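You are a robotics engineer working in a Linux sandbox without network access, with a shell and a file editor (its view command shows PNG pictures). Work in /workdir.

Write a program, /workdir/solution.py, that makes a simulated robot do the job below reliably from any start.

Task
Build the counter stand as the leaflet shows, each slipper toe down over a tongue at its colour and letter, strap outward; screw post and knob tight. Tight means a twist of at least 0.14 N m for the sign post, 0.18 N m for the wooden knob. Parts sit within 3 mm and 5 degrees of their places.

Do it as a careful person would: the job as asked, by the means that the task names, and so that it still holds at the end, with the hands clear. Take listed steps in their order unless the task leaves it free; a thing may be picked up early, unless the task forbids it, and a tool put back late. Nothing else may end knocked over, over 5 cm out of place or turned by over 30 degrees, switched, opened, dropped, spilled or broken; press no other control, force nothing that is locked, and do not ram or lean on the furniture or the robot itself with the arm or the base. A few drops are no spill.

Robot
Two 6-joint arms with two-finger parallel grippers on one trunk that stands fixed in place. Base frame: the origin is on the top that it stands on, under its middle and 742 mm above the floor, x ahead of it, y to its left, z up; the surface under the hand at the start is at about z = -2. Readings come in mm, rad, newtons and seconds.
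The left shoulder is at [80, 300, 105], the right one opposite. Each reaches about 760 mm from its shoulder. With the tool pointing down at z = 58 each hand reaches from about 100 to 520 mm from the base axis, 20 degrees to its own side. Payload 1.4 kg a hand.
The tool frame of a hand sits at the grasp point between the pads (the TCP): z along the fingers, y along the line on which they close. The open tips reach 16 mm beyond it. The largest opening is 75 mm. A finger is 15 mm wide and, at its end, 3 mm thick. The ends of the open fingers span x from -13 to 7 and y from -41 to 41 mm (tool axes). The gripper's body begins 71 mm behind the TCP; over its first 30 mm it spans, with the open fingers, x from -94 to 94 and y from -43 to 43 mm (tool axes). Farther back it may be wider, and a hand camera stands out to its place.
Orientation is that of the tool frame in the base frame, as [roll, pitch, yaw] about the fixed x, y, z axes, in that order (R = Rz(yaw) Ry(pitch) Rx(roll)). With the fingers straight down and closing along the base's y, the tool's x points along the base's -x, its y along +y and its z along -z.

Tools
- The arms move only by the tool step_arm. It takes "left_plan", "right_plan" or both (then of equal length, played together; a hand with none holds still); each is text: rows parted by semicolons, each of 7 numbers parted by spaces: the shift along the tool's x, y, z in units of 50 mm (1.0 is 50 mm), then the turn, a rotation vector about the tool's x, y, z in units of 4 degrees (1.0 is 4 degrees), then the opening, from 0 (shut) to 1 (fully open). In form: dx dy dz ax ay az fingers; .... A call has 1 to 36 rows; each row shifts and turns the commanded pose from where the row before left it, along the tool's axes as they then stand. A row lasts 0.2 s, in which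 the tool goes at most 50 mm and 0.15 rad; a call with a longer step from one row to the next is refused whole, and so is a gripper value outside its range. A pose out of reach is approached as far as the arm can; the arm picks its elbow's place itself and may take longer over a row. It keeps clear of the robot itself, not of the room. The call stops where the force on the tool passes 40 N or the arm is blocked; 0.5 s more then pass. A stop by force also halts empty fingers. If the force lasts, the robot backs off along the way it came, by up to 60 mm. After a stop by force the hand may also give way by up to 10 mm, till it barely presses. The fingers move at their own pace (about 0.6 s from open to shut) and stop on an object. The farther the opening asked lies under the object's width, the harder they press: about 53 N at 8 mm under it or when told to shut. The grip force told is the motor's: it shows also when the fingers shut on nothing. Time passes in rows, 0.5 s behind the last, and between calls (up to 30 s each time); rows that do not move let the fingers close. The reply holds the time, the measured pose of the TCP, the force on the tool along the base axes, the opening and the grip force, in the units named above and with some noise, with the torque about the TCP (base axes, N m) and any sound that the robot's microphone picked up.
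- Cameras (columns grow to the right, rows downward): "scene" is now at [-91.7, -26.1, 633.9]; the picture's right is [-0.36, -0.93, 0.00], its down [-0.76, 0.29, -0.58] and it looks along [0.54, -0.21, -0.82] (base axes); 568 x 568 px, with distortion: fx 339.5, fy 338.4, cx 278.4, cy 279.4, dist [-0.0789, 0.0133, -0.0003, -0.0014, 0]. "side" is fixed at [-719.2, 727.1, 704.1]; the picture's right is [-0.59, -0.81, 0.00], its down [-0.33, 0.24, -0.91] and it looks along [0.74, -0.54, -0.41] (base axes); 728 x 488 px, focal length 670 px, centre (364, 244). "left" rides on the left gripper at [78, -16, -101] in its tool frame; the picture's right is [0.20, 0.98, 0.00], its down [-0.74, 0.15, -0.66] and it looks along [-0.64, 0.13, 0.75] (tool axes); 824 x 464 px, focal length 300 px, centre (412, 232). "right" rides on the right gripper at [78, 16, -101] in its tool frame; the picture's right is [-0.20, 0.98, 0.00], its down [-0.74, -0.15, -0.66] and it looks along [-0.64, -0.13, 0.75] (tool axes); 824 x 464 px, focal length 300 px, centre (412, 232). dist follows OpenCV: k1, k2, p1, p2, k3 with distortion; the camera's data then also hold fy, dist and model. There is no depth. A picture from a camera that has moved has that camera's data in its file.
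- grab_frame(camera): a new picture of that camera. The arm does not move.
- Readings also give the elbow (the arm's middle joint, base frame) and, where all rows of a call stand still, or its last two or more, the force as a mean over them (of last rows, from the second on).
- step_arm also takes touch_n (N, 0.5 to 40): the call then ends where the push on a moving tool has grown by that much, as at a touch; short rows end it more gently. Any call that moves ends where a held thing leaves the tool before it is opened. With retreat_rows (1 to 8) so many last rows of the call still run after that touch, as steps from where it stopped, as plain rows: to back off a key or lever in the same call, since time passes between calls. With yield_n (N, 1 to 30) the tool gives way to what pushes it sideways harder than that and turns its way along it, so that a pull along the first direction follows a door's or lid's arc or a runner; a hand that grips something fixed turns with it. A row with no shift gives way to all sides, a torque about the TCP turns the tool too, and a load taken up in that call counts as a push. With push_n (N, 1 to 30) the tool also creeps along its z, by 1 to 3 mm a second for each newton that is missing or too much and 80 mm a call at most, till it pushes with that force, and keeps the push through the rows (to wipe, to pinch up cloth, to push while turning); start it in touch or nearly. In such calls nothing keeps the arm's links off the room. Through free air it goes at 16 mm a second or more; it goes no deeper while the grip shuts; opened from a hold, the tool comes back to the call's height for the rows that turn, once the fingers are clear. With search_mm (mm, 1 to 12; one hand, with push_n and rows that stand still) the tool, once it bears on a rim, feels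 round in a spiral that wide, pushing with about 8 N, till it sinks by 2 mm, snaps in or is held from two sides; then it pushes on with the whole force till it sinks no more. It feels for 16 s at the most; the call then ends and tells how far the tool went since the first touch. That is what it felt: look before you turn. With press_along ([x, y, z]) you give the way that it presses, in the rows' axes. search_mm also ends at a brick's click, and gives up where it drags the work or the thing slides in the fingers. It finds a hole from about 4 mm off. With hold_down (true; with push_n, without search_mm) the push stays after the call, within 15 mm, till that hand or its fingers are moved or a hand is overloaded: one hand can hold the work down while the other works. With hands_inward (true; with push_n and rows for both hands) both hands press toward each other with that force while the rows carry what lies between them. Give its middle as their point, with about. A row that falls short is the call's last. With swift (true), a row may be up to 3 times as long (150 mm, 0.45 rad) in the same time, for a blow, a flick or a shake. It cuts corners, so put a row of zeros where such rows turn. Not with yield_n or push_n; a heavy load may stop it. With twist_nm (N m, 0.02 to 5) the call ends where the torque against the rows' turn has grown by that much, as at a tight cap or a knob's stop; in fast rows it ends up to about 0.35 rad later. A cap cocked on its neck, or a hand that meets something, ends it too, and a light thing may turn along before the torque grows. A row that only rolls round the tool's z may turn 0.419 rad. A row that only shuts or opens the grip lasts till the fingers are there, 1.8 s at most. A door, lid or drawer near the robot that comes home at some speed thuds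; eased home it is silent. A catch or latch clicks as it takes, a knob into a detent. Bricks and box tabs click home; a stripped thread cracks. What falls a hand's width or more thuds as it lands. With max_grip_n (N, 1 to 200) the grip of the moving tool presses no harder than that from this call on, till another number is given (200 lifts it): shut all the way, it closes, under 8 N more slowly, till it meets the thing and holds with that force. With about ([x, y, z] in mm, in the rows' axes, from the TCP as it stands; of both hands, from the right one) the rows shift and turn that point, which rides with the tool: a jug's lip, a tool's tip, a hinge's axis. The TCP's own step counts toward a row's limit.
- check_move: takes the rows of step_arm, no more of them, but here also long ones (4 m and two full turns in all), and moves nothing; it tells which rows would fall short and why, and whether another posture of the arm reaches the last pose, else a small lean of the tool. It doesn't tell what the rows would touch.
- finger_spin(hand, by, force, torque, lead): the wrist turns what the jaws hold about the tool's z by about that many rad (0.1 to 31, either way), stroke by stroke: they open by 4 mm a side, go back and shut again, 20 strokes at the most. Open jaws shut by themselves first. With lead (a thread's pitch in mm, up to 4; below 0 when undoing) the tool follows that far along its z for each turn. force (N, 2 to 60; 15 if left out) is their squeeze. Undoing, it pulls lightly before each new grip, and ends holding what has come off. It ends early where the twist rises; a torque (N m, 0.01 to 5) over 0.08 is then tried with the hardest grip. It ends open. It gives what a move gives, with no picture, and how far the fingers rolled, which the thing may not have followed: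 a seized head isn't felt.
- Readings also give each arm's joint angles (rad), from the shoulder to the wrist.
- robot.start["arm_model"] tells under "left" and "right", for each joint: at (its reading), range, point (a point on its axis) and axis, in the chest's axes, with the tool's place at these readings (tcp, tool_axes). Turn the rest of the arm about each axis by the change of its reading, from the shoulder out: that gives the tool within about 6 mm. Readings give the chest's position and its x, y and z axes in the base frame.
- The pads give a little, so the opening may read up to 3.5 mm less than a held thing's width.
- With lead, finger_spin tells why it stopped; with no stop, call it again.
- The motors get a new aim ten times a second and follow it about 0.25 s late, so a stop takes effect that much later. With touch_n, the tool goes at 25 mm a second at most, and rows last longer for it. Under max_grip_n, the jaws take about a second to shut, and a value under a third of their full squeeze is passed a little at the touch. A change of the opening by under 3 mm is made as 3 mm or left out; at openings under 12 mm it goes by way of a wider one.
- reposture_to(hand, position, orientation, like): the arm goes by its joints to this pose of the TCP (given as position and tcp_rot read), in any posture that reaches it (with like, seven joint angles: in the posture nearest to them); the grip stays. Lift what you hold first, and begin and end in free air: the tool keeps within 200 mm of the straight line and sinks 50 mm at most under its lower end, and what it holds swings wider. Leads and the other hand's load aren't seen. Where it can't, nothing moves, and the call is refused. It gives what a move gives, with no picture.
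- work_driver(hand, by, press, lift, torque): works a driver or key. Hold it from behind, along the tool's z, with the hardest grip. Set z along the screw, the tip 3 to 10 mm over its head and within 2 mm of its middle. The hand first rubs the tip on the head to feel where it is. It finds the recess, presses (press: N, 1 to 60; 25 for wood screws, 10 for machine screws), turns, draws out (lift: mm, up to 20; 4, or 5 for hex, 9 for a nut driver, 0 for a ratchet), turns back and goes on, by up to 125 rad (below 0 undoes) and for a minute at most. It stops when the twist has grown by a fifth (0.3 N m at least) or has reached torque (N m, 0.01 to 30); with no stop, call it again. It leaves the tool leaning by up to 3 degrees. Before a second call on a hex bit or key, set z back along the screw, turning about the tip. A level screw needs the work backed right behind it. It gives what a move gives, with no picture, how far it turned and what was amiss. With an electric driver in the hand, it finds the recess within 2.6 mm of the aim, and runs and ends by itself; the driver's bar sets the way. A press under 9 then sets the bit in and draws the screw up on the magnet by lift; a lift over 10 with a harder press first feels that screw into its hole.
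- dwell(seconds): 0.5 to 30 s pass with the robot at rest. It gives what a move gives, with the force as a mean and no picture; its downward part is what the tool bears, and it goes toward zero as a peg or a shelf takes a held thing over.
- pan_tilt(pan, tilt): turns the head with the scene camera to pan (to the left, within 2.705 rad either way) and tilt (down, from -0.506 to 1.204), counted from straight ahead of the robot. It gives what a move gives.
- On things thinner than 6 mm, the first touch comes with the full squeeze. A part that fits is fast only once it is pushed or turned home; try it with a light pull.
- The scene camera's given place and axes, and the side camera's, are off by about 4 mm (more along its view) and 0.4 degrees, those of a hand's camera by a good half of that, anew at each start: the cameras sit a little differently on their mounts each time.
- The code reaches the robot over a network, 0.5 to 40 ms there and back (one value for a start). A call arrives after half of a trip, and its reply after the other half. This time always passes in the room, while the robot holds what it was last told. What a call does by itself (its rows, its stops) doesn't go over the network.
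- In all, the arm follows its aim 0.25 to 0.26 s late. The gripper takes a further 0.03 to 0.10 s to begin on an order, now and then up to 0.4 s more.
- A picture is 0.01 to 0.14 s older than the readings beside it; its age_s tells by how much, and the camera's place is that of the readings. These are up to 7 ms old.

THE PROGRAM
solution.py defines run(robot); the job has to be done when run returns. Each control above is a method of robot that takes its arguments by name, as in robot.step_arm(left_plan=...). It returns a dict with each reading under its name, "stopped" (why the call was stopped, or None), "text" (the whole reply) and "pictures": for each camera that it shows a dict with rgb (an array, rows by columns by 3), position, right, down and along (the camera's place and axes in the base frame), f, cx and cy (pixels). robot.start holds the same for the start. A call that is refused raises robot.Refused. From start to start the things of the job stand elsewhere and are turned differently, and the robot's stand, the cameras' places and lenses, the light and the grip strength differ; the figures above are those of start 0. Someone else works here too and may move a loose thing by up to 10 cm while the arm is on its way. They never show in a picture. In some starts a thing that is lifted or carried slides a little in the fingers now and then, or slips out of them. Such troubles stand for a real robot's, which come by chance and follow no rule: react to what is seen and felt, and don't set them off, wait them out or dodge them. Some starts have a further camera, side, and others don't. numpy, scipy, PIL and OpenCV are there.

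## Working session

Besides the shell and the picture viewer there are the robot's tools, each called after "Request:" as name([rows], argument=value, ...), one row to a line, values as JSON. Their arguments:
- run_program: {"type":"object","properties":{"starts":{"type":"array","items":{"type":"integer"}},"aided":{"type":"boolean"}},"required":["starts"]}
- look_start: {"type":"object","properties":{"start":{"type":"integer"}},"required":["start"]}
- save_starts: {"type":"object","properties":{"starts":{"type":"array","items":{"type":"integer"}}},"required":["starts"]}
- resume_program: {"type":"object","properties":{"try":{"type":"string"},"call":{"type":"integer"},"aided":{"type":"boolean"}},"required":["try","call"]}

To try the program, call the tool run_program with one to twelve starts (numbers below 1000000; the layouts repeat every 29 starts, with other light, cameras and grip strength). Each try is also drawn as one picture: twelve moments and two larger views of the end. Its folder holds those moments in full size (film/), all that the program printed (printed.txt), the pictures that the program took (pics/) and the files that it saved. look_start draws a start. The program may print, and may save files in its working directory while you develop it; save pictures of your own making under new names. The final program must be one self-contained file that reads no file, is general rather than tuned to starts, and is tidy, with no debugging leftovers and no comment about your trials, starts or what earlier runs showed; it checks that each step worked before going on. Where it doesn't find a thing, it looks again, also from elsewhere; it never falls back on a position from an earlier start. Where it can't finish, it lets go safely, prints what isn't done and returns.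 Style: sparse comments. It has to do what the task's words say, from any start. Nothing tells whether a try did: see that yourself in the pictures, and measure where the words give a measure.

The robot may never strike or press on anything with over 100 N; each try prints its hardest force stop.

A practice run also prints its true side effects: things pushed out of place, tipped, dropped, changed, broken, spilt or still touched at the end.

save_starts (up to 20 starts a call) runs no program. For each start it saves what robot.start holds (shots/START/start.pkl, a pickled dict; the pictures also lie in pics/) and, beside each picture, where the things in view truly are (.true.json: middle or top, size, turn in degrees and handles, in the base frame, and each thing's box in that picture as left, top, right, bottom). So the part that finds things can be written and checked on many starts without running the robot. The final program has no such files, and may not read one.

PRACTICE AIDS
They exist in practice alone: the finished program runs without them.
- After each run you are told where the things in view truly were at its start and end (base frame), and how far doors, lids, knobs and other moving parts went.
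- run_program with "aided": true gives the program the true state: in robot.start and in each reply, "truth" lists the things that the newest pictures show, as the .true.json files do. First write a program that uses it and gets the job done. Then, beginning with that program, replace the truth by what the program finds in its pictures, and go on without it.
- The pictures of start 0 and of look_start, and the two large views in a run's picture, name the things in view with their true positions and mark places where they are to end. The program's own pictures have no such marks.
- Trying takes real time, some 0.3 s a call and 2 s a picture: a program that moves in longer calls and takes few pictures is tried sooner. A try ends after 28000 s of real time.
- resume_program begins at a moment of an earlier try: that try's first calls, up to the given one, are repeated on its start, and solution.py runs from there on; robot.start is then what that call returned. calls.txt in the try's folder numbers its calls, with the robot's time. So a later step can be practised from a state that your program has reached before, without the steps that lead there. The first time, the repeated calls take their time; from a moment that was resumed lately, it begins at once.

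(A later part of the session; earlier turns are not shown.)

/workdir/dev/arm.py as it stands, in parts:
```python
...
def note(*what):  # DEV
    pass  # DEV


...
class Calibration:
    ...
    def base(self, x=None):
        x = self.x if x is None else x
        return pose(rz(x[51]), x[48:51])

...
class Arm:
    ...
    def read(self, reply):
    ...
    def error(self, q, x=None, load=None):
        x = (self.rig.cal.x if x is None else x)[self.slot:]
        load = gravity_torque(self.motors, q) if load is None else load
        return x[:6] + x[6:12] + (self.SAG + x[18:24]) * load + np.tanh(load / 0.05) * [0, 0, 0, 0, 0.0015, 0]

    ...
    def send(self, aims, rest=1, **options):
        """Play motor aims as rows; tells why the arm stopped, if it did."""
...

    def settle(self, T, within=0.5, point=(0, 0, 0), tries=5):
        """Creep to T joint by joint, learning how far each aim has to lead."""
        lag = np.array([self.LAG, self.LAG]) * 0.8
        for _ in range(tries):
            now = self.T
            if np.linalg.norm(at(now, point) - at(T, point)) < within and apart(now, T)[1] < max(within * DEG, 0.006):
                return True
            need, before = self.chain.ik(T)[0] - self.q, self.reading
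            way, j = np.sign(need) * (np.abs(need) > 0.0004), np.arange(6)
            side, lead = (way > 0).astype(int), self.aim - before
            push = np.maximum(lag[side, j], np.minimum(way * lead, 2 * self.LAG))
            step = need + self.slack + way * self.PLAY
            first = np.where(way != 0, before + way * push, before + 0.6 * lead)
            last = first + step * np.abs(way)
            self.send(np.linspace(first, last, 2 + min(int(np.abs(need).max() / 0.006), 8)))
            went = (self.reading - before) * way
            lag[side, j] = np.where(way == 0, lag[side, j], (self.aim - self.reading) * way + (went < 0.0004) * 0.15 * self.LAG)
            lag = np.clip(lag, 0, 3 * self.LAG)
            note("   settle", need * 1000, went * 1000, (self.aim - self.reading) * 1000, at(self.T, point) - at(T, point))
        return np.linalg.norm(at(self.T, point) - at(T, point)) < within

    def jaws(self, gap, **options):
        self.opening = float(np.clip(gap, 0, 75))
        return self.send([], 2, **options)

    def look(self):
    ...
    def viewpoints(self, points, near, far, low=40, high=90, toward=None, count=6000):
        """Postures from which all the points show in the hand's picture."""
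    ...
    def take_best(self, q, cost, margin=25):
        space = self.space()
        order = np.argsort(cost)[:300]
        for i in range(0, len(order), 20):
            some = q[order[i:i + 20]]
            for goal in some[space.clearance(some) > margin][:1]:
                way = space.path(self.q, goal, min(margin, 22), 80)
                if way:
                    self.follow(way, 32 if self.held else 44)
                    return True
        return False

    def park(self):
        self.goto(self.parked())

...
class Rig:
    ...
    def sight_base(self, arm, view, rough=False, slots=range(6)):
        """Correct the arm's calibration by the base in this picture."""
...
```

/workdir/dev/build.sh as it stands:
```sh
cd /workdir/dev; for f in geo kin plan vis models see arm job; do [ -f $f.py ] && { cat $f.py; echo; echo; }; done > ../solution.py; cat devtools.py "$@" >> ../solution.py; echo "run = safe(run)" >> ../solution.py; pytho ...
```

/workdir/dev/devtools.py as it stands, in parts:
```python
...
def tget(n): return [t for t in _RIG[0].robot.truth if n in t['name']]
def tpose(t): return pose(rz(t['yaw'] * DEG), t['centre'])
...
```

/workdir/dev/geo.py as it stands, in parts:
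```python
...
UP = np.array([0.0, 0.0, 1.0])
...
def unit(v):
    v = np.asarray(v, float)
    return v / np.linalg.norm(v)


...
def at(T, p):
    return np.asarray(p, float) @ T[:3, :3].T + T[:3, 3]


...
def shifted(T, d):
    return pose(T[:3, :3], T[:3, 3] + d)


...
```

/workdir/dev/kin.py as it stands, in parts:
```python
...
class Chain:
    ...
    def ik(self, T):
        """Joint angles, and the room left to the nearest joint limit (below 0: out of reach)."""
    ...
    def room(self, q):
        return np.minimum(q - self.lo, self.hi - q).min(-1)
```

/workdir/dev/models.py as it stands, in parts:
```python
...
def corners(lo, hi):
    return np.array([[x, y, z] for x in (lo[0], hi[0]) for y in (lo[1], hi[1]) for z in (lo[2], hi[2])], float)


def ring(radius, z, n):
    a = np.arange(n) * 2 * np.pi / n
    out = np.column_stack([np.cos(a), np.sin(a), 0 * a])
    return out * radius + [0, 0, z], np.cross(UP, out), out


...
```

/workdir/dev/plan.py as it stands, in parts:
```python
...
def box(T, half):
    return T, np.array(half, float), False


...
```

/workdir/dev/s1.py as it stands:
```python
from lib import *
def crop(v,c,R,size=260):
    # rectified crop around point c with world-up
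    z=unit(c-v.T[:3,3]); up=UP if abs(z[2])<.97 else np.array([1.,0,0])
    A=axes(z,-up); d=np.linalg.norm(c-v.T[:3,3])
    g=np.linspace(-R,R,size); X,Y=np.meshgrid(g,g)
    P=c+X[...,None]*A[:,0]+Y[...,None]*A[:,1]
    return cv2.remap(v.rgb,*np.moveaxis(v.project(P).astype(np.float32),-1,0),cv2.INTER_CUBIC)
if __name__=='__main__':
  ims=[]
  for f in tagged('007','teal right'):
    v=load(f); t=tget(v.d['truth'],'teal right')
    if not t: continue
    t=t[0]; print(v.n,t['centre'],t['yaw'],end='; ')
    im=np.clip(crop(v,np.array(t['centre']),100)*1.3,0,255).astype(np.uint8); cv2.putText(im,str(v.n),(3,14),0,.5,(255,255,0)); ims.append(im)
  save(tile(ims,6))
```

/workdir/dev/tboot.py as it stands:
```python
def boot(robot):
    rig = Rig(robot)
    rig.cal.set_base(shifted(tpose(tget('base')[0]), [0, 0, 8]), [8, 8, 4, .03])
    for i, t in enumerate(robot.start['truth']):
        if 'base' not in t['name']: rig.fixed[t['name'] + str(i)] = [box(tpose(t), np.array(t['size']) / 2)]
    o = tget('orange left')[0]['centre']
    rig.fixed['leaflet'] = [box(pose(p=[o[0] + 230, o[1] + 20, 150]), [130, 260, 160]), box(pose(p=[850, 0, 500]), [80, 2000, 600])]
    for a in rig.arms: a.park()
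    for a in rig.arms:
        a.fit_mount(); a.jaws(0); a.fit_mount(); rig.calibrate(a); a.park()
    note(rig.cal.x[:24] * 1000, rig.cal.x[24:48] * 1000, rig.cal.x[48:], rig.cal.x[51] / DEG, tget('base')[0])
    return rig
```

View /workdir/v/a.jpg

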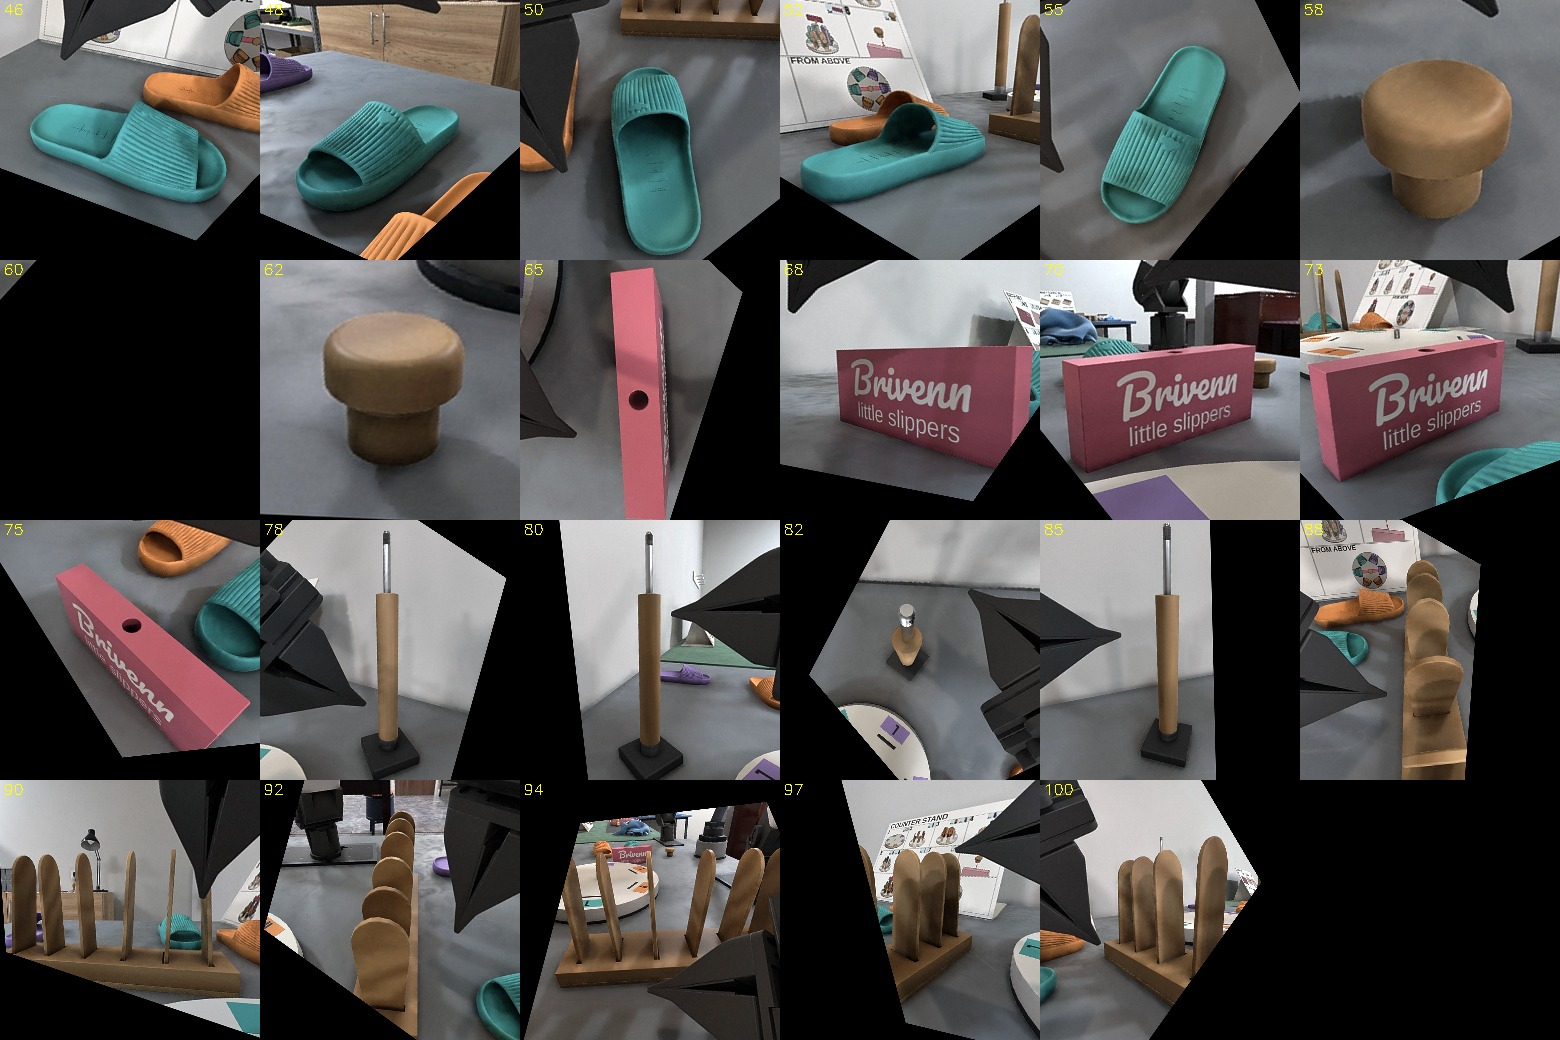

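```bash
cd /workdir/dev && mkdir -p old && mv cal*.py cal.pkl fing.py t1.py t2.py t3.py tlib.py old/ && python3 - <<'E'
import re
s=open('arm.py').read()
a=s.index('    def settle('); b=s.index('    def jaws(')
s=s[:a]+'''    def settle(self, T, within=0.5, point=(0, 0, 0), tries=4, back=4 * UP):
        """Come to T from the same side each time, allowing for the miss of the time before."""
        goal, start = self.chain.ik(np.array([T, shifted(T, back)]))[0]
        way = np.where(goal > start, 1, -1)
        lead = way * (self.LAG + self.PLAY) - self.error(goal)
        for _ in range(tries):
            wound = start + lead - way * (2.8 * self.LAG + 2 * self.PLAY)
            first = start + lead - way * 0.5 * self.LAG
            self.send([wound, wound, *(first + (goal + lead - first) * s for s in (0, 0.4, 0.7, 0.9, 1))])
            miss = at(self.T, point) - at(T, point)
            note("   settle", way, (goal - self.q) * 1000, (self.aim - self.reading) * 1000, miss)
            if np.linalg.norm(miss) < within:
                return True
            lead = lead + goal - self.q
        return False

'''+s[b:]
s=s.replace('''        order = np.argsort(cost)[:300]
        for i in range(0, len(order), 20):
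            some = q[order[i:i + 20]]''','''        order = np.argsort(cost)[:2000]
        for i in range(0, len(order), 40):
            some = q[order[i:i + 40]]''')
open('arm.py','w').write(s)
s=open('devtools.py').read()
s+='''_send = Arm.send; _SENDS = open('sends.pkl', 'wb')
def _send2(self, aims, rest=1, **o):
    a0, r0 = self.aim.copy(), self.reading.copy()
    r = _send(self, aims, rest, **o)
    pickle.dump(dict(arm=self.name, n=self.rig.robot.n, a0=a0, r0=r0, aims=np.array(aims), aim=self.aim, reading=self.reading, F=self.force, M=self.torque, o=o, stop=r, text=self.rig.reply['text'], gap=self.gap), _SENDS); _SENDS.flush()
    return r
Arm.send = _send2
'''
open('devtools.py','w').write(s)
E
cat > t5.py <<'E'
def run(robot):
    rig = boot(robot)
    for name, N, near, far in (('teal right', 30, 130, 230), ('purple left', 16, 130, 230), ('knob', 8, 90, 160)):
        rig.tag = name; used = []
        for a in sorted(rig.arms, key=lambda a: np.linalg.norm(a.chain.foot - tget(name)[0]['centre']))[:1]:
            for k in range(N):
                t = tget(name)[len(tget(name)) // 2]; h = np.array(t['size']) / 2 * .9
                for key in list(rig.fixed):
                    if name in key: rig.fixed[key] = [box(tpose(t), np.array(t['size']) / 2)]
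                q, C = a.viewpoints(at(tpose(t), corners(-h, h)), near, far, 3, 90, count=60000)
                d = C[:, :3, 3] - t['centre']; r = np.linalg.norm(d, axis=1); d /= r[:, None]
                cost = r / 500 + .15 * d[:, 2] - (np.min([np.linalg.norm(d - u, axis=1) for u in used], 0) if used else 0)
                if not a.take_best(q, cost, 14): break
                v = a.look(); used.append(unit(v.T[:3, 3] - t['centre']))
            a.park()
    B = rig.cal.base(); a = rig.arms[int(B[1, 3] < 0)]; rig.tag = 'settle'
    for k in range(5):
        q, C = a.viewpoints(at(B, ring(70, 0, 6)[0]), 190, 300)
        q = q[a.chain.room(q) > .2]
        a.take_best(q, rig.rng.random(len(q)), 40); rig.sight_base(a, a.look()); T = a.T
        for m in (3, 1):
            T = shifted(T, rig.rng.normal(0, m, 3)); note('target', m)
            a.settle(T, .05, tries=4); rig.sight_base(a, a.look())
E
sh build.sh tboot.py t5.py; cd ..; python3 dev/lay.py | grep -v '^ *$' | grep -A1 -E '^== (18|6|20|4|17) ' | cut -c1-700
```

```text
== 4 [398.7, 294.7, 115.8] [398.2, -294.3, 120.6] [-0.131, 0.962] [-0.1, 0.1, 104.9] {'scene': ((568, 568), 249.2), 'right': ((464, 824), 299.5), 'left': ((464, 824), 299.5), 'side': ((488, 728), 613.9)} [-87.9  -9.5 633.5]
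   sign post [593, -221] -122; orange left [479, 260] -179; orange right [369, -488] -166; purple left [550, -400] -45; purple right [260, 289] -146; teal left [387, 245] 176; teal right [199, -435] -92; base [360, -126] -92; sign [162, -142] -37; knob [390, -292] 161; tongue [265, 78] -87; tongue [299, 80] -87; tongue [339, 82] -87; tongue [385, 84] -87; tongue [425, 86] -87; tongue [459, 88] -87
--
== 6 [396.2, 294.7, 137.2] [397.2, -295.4, 128.6] [0.211, 0.97] [0.0, -0.1, 105.0] {'scene': ((568, 568), 291.3), 'right': ((464, 824), 299.5), 'left': ((464, 824), 299.5), 'side': ((488, 728), 670.4)} [-89.4  15.1 632.9]
   sign post [581, 29] -117; orange left [490, 437] -176; orange right [366, -208] 2; purple left [509, -249] -13; purple right [194, 447] 89; teal left [350, 491] 169; teal right [90, -116] -83; base [376, 105] -90; sign [612, -95] -109; knob [181, -25] 99; tongue [283, 288] -90; tongue [317, 287] -90; tongue [357, 287] -90; tongue [403, 287] -90; tongue [443, 287] -90; tongue [477, 286] -90
--
== 17 [391.2, 294.3, 119.2] [398.3, -295.0, 120.3] [0.281, 0.92] [-0.1, -0.1, 105.0] {'scene': ((568, 568), 257.0), 'right': ((464, 824), 299.5), 'left': ((464, 824), 299.5), 'side': ((488, 728), 670.4)} [-87.7  20.8 636.6]
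   sign post [552, -5] -70; orange left [425, 523] 177; orange right [377, -216] 1; purple left [553, -189] 83; purple right [199, 616] -166; teal left [324, 559] 180; teal right [225, -189] -15; base [360, 161] -87; sign [133, -37] 38; knob [387, -59] 43; tongue [215, 359] -90; tongue [249, 360] -90; tongue [289, 360] -90; tongue [335, 360] -90; tongue [375, 361] -90; tongue [409, 361] -90
== 18 [191.6, 628.1, 120.5] [398.3, -294.9, 120.3] [0.428, 0.902] [0.1, -0.2, 105.2] {'scene': ((568, 568), 251.8), 'right': ((464, 824), 299.5), 'left': ((464, 824), 299.5), 'side': ((488, 728), 670.4)} [-90.7  31.6 637.8]
   sign post [580, 118] -128; orange left [492, 510] -178; orange right [368, -142] 6; purple left [578, -195] 92; purple right [136, 597] 3; teal left [398, 581] -180; teal right [258, -113] 1; base [375, 205] -98; sign [276, 16] -177; knob [131, 55] -2; tongue [196, 446] -100; tongue [229, 440] -100; tongue [269, 433] -100; tongue [314, 425] -100; tongue [354, 418] -100; tongue [387, 412] -100
--
== 20 [398.3, 294.4, 122.7] [397.9, -294.9, 120.2] [-0.513, 0.857] [-0.2, -0.2, 105.1] {'scene': ((568, 568), 309.5), 'right': ((464, 824), 299.5), 'left': ((464, 824), 299.5), 'side': ((488, 728), 670.4)} [-91.5 -38.6 641.3]
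   sign post [486, -448] -121; orange left [471, 128] 167; orange right [297, -601] -7; purple left [467, -647] 141; purple right [230, 144] 169; teal left [338, 140] -169; teal right [55, -567] 63; base [279, -208] -16; sign [557, -250] 111; knob [140, -423] 16; tongue [286, 1] -99; tongue [319, -4] -99; tongue [359, -10] -99; tongue [404, -17] -99; tongue [444, -23] -99; tongue [477, -29] -99
```

Request:
run_program(starts=[18,20], aided=true)

```text
start 18: the program ran to its end; ended at 505 s after 212 calls; force stops 0; side effects: none; picture: runs/008_start18/film.png
truly, at the start (base frame, mm): stand base middle [375.0, 205.0, 14.0], turned -98.0 degrees; small orange right-foot slipper middle [368.0, -142.0, 18.0], turned 6.0 degrees; small orange left-foot slipper middle [492.0, 510.0, 18.0], turned -178.0 degrees; small purple right-foot slipper middle [136.0, 597.0, 18.0], turned 3.0 degrees; small purple left-foot slipper middle [578.0, -195.0, 18.0], turned 92.0 degrees; small teal right-foot slipper middle [258.0, -113.0, 18.0], turned 1.0 degrees; small teal left-foot slipper middle [398.0, 581.0, 18.0], turned -180.0 degrees; wooden tongue middle [196.0, 446.0, 60.0], turned -100.0 degrees; wooden tongue middle [229.0, 440.0, 60.0], turned -100.0 degrees; wooden tongue middle [269.0, 433.0, 60.0], turned -100.0 degrees; wooden tongue middle [314.0, 425.0, 60.0], turned -100.0 degrees; wooden tongue middle [354.0, 418.0, 60.0], turned -100.0 degrees; wooden tongue middle [387.0, 412.0, 60.0], turned -100.0 degrees; stand sign middle [276.0, 16.0, 19.0], turned -177.0 degrees; sign post middle [580.0, 118.0, 133.0], turned -128.0 degrees; wooden knob middle [131.0, 55.0, 8.0], turned -2.0 degrees
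truly, at the end (base frame, mm): stand base middle [375.0, 205.0, 14.0], turned -98.0 degrees; small orange right-foot slipper middle [368.0, -142.0, 18.0], turned 6.0 degrees; small orange left-foot slipper middle [492.0, 510.0, 18.0], turned -178.0 degrees; small purple right-foot slipper middle [136.0, 597.0, 18.0], turned 3.0 degrees; small purple left-foot slipper middle [544.0, -258.0, 18.0], turned 97.0 degrees; small teal right-foot slipper middle [258.0, -113.0, 18.0], turned 1.0 degrees; small teal left-foot slipper middle [398.0, 581.0, 18.0], turned -180.0 degrees; wooden tongue middle [196.0, 446.0, 60.0], turned -100.0 degrees; wooden tongue middle [229.0, 440.0, 60.0], turned -100.0 degrees; wooden tongue middle [269.0, 433.0, 60.0], turned -100.0 degrees; wooden tongue middle [314.0, 425.0, 60.0], turned -100.0 degrees; wooden tongue middle [354.0, 418.0, 60.0], turned -100.0 degrees; wooden tongue middle [387.0, 412.0, 60.0], turned -100.0 degrees; stand sign middle [276.0, 16.0, 19.0], turned -177.0 degrees; sign post middle [580.0, 118.0, 133.0], turned -128.0 degrees; wooden knob middle [131.0, 55.0, 8.0], turned -2.0 degrees

start 20: the program ran to its end; ended at 343 s after 132 calls; force stops 1, the hardest at 40 N; side effects: none; picture: runs/008_start20/film.png
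truly, at the start (base frame, mm): stand base middle [279.0, -208.0, 15.0], turned -16.0 degrees; small orange right-foot slipper middle [297.0, -601.0, 19.0], turned -7.0 degrees; small orange left-foot slipper middle [471.0, 128.0, 19.0], turned 167.0 degrees; small purple right-foot slipper middle [230.0, 144.0, 19.0], turned 169.0 degrees; small purple left-foot slipper middle [467.0, -647.0, 19.0], turned 141.0 degrees; small teal right-foot slipper middle [55.0, -567.0, 19.0], turned 63.0 degrees; small teal left-foot slipper middle [338.0, 140.0, 19.0], turned -169.0 degrees; wooden tongue middle [286.0, 1.0, 62.0], turned -99.0 degrees; wooden tongue middle [319.0, -4.0, 62.0], turned -99.0 degrees; wooden tongue middle [359.0, -10.0, 62.0], turned -99.0 degrees; wooden tongue middle [404.0, -17.0, 62.0], turned -99.0 degrees; wooden tongue middle [444.0, -23.0, 62.0], turned -99.0 degrees; wooden tongue middle [477.0, -29.0, 62.0], turned -99.0 degrees; stand sign middle [557.0, -250.0, 20.0], turned 111.0 degrees; sign post middle [486.0, -448.0, 135.0], turned -121.0 degrees; wooden knob middle [140.0, -423.0, 9.0], turned 16.0 degrees
truly, at the end (base frame, mm): stand base middle [279.0, -208.0, 15.0], turned -16.0 degrees; small orange right-foot slipper middle [297.0, -601.0, 19.0], turned -7.0 degrees; small orange left-foot slipper middle [471.0, 128.0, 19.0], turned 167.0 degrees; small purple right-foot slipper middle [230.0, 144.0, 19.0], turned 169.0 degrees; small purple left-foot slipper middle [467.0, -647.0, 19.0], turned 141.0 degrees; small teal right-foot slipper middle [55.0, -567.0, 19.0], turned 63.0 degrees; small teal left-foot slipper middle [338.0, 140.0, 19.0], turned -169.0 degrees; wooden tongue middle [286.0, 1.0, 62.0], turned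 -99.0 degrees; wooden tongue middle [319.0, -4.0, 62.0], turned -99.0 degrees; wooden tongue middle [359.0, -10.0, 62.0], turned -99.0 degrees; wooden tongue middle [404.0, -17.0, 62.0], turned -99.0 degrees; wooden tongue middle [444.0, -23.0, 62.0], turned -99.0 degrees; wooden tongue middle [477.0, -29.0, 62.0], turned -99.0 degrees; stand sign middle [557.0, -250.0, 20.0], turned 111.0 degrees; sign post middle [486.0, -426.0, 135.0], turned -119.0 degrees; wooden knob middle [140.0, -423.0, 9.0], turned 16.0 degrees
CRASH  line 997, in run
    if not a.take_best(q, cost, 14): break
           ~~~~~~~~~~~^^^^^^^^^^^^^
  File "solution.py", line 844, in take_best
    self.follow(way, 32 if self.held else 44)
    ~~~~~~~~~~~^^^^^^^^^^^^^^^^^^^^^^^^^^^^^^
  File "solution.py", line 762, in follow
    raise Trouble("the %s arm was stopped on its way" % self.name)
<run_path>.Trouble: the right arm was stopped on its way
```

```bash
cd /workdir && grep -v ' pic ' runs/008_start20/log.txt | tail -22 | head -9| cut -c1-300; grep -E 'settle \[|target' runs/008_start18/log.txt | cut -c1-200 | tail -50; cd dev; sed -i "s/tagged('007'/tagged('008_start18'/; s/; print(v.n,t\['centre'\],t\['yaw'\],end='; ')//" s1.py; python3 s1.py
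```

```text
 163.8    reply: right hand out of reach, approached as far as the arm can row 28 (row 28: the arm would meet the robot's body; short by 10.0 mm and 0.052 rad)
 330.5    reply: right hand out of reach, approached as far as the arm can row 20 (row 20: the arm can't take that pose from this posture; short by 6.0 mm and 0.052 rad)
 335.3    reply: right hand out of reach, approached as far as the arm can row 1 (row 1: the arm can't take that pose from this posture; short by 10.0 mm and 0.105 rad)
 336.2    reply: right hand out of reach, approached as far as the arm can row 9 (row 9: joint 6 at its end (1 is at the shoulder); short by 8.0 mm and 0.14 rad)
 339.4    reply: right hand out of reach, approached as far as the arm can row 1 (row 1: joint 6 at its end (1 is at the shoulder); short by 2.0 mm and 0.14 rad)
 340.3    reply: stops so far 1, the hardest at 40 N
 340.3    reply: stopped in row 14 (right hand) the force on the tool passed its limit at 40 N (the readings are from after the stop); the commanded pose is now the measured one
 343.4 right stopped in row 14 (right hand): the force on the tool passed its limit at 40 N (the readings are from after the stop); the commanded pose is now the measured one
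 343.4 Traceback (most recent call last):
 394.8 target 3
 397.1    settle [-1 1 1 -1 -1 -1] [-0.82 1.07 -7.29 8.28 0.25 -2.6 ] [ -5.55 13.11 3.55 -3.07 -6.56 -10.72] [ 0.08 0.32 -1.46]
 399.2    settle [-1 1 1 -1 -1 -1] [-0.13 -0.47 3.86 -3.08 -1.87 -1.44] [ -4.91 12.68 7.29 -6.45 -8.32 -10.9 ] [0.42 0.03 1.06]
 401.4    settle [-1 1 1 -1 -1 -1] [ 1.14 -0.49 -0.41 -2.14 -1.95 7.9 ] [ -3.76 12.21 6.8 -8.81 -10.48 -2.97] [-0.71 0.14 -0.09]
 403.5    settle [-1 1 1 -1 -1 -1] [-0.36 0.63 -0.88 6.66 -0.15 -5.47] [ -4.11 12.86 5.84 -2.24 -10.26 -8.49] [ 1.09 -0.52 0.05]
 403.5 target 1
 405.8    settle [-1 1 1 -1 -1 -1] [-0.1 -1.15 -5.39 8.15 0.06 -3.38] [ -4.04 10.91 5.54 -3.07 -6.76 -10.32] [ 0.41 -0.21 -1.72]
 407.9    settle [-1 1 1 -1 -1 -1] [-0.81 1.35 -1.52 -0.14 -1.78 1.08] [-4.87 12.31 3.96 -3.48 -9.55 -9.18] [-0.18 0.71 0.32]
 410.1    settle [-1 1 1 -1 -1 -1] [ 0.24 -0.43 1.14 -0.56 -1.88 4.32] [ -4.52 11.92 5.04 -4.22 -10.84 -4.82] [0.04 0.05 0.33]
 412.2    settle [-1 1 1 -1 -1 -1] [ 0.07 -1.31 2.52 0.5 0.72 -6.75] [ -4.42 10.65 7.52 -3.86 -9.36 -12.73] [ 0.77 -0.58 0.14]
 415.1 target 3
 417.4    settle [-1 1 1 -1 -1 -1] [ -0.89 -15.71 -4.97 14.31 0.13 -2.6 ] [ -5.56 -3.7 6.03 3.5 -6.83 -11.32] [ 0.48 -0.04 -3.68]
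 419.6    settle [-1 1 1 -1 -1 -1] [ 0.76 3.73 1.98 -10.11 -1.77 2.15] [ -3.94 -0.01 7.99 -6.4 -10.19 -8.56] [-0.72 0.54 0.13]
 421.7    settle [-1 1 1 -1 -1 -1] [ 1.85 -0.22 1.34 1.67 2.67 2.13] [-2.03 -0.24 9.32 -4.58 -5.9 -6.75] [ 0.2 -1.26 0.5 ]
 423.9    settle [-1 1 1 -1 -1 -1] [-2.37 -2.68 -1.13 3.64 -1.6 2.43] [-4.34 -2.93 8.19 -0.85 -7.5 -4.63] [ 0.29 0.89 -0.54]
 423.9 target 1
 426.1    settle [-1 1 1 -1 -1 -1] [ 2.37 -14.98 -3.94 11.36 -1.42 -0.67] [-1.59 -3.1 7.06 0.59 -9.54 -8.26] [ 0.08 -0.66 -3.55]
 428.3    settle [-1 1 1 -1 -1 -1] [ 0.15 4.11 0.74 -4.07 1.9 0.92] [-1.4 0.84 7.77 -3.22 -6.49 -7.95] [-0.3 -0.16 0.56]
 430.4    settle [-1 1 1 -1 -1 -1] [-0.88 0.48 1.35 -4.14 -1.43 2.09] [-2.26 1.23 9.12 -7.24 -7.92 -6.22] [-0.12 0.63 -0.02]
 432.6    settle [-1 1 1 -1 -1 -1] [ 2.22 -6.42 2.07 2.55 -1.43 0.11] [ -0.01 -5.27 11.19 -4.58 -10.25 -6.41] [ 0.45 -0.88 -0.41]
 439.7 target 3
 442.0    settle [-1 1 1 -1 -1 -1] [ 3.55 -7.24 -0.36 2.49 -4.45 0.11] [ -0.29 4.92 10.82 -8.44 -12.36 -6.74] [ 0.85 -0.28 -2.15]
 444.1    settle [-1 1 1 -1 -1 -1] [ 2.17 -0.83 -1.61 1.56 -0.65 7.79] [ 2.01 4.16 9.35 -6.77 -10.91 1.15] [ 0.18 -0.48 -0.47]
 446.3    settle [-1 1 1 -1 -1 -1] [-1.83 -7.74 3.86 -4.42 2.69 -7.73] [ 0.28 -3.49 13.33 -11.16 -7.79 -6.48] [ 0.3 0.32 -0.97]
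 448.4    settle [-1 1 1 -1 -1 -1] [-1.11 10.2 -3.37 4.09 -2.92 0.93] [ -0.76 6.73 10.03 -6.89 -12.03 -5.49] [-0.5 0.48 1.52]
 448.4 target 1
 450.7    settle [-1 1 1 -1 -1 -1] [ 4.5 -9.22 -3.29 8.2 -1.68 4.79] [ 0.44 2.95 7.9 -2.8 -8.55 -2.05] [ 1.21 -0.74 -2.64]
 452.9    settle [-1 1 1 -1 -1 -1] [ 0.16 -3.54 6.79 -11.03 -1.77 -5.21] [ 0.54 -0.48 14.86 -13.77 -10.38 -7.1 ] [-0.19 0.08 -0. ]
 455.0    settle [-1 1 1 -1 -1 -1] [-0. 5.92 -8.32 12.17 1.09 7.83] [ 0.5 5.51 6.65 -1.46 -9.09 0.84] [ 0.03 -0.1 0.18]
 457.2    settle [-1 1 1 -1 -1 -1] [ 1.59 -0.3 2.97 -4.82 -1.68 -1.18] [ 2.05 5.32 9.75 -6.28 -12.29 -0.23] [-0.18 -0.32 0.25]
 464.1 target 3
 466.3    settle [-1 1 1 -1 -1 -1] [ 1.79 -8.21 -1.88 3.8 -2.08 1.98] [ -2.17 3.82 9.07 -7.33 -10.63 -5. ] [ 0.25 -0.75 -2.48]
 468.5    settle [-1 1 1 -1 -1 -1] [-2.66 0.04 4.29 -2.78 -0.65 0.51] [ -5.06 3.82 13.29 -10.13 -9.64 -4.48] [0.61 0.59 1.17]
 470.6    settle [-1 1 1 -1 -1 -1] [-1.63 1.91 -5.03 6.2 -0.44 -1.21] [ -6.53 5.72 8.23 -3.98 -10.07 -5.69] [ 0.1 0.65 -0.59]
 472.8    settle [-1 1 1 -1 -1 -1] [ 2.57 -3.45 2.71 -5.35 -0.45 0.37] [ -3.81 2.26 10.91 -9.47 -11.54 -5.31] [-0.35 -0.67 -0.28]
 472.8 target 1
 475.1    settle [-1 1 1 -1 -1 -1] [-0.44 -6.44 -0.2 2.6 -0.24 4.47] [-4.38 5.5 10.73 -8.43 -7.19 -2.53] [ 0.4 -0.27 -1.88]
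 477.2    settle [-1 1 1 -1 -1 -1] [ 1.49 -1.25 -4.62 4.89 -1.51 -1.83] [ -2.85 4.14 6.05 -3.53 -10.27 -4.36] [-0.13 -0.25 -1.22]
 479.4    settle [-1 1 1 -1 -1 -1] [ 0.59 3. -0.3 4.63 -1.53 -4.04] [ -2.2 7.05 5.68 1.16 -11.4 -8.45] [ 0.55 -0.46 1.15]
 481.5    settle [-1 1 1 -1 -1 -1] [-2.63 1.08 2.79 -6.82 0.15 1.52] [ -5.46 8.07 8.44 -5.75 -10.01 -6.89] [-0.23 1.22 0.86]
 487.0 target 3
 489.3    settle [-1 1 1 -1 -1 -1] [ 3.21 -6.39 -5.18 6.66 -2.17 4.79] [-0.81 5.88 6.17 -4.23 -9.94 -2.11] [ 0.17 -0.31 -2.29]
 491.4    settle [-1 1 1 -1 -1 -1] [ 5.84 -1.08 0.5 0.76 -2.97 4.15] [ 5.01 4.97 6.97 -3.21 -12.32 2.12] [ 0.06 -0.62 -0.24]
 493.6    settle [-1 1 1 -1 -1 -1] [ 1.14 -0.54 3.72 -2.65 -1.12 -1.59] [ 6.14 4.57 10.93 -5.69 -12.95 0.6 ] [0.17 0.11 0.7 ]
 495.7    settle [-1 1 1 -1 -1 -1] [-3.06 -0.21 -3.07 1. -0.22 -0.81] [ 3.07 4.47 8.04 -4.6 -12.31 -0.16] [-0.42 0.41 -0.76]
 495.7 target 1
 498.0    settle [-1 1 1 -1 -1 -1] [ 5.45 -10.38 -3.46 3.99 -1.31 7.98] [ 1.41 1.81 7.67 -7.17 -7.6 1.16] [ 0.08 -0.94 -2.22]
 500.1    settle [-1 1 1 -1 -1 -1] [ 3.76 2.55 -0.25 4.4 -1.93 -0.58] [ 5.12 4.44 7.53 -2.63 -9.38 0.75] [ 0.6 -0.09 -0.05]
 502.3    settle [-1 1 1 -1 -1 -1] [-3.36 0.32 -2.02 0.07 -2.4 0.87] [ 1.73 4.84 5.6 -2.64 -11.57 1.75] [-0.4 0.73 -0.59]
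 504.4    settle [-1 1 1 -1 -1 -1] [ 4.3 -1.59 3. -0.22 -1.54 2.02] [ 6.01 3.33 8.68 -2.84 -13.61 3.88] [ 0.49 -0.37 0.35]
```

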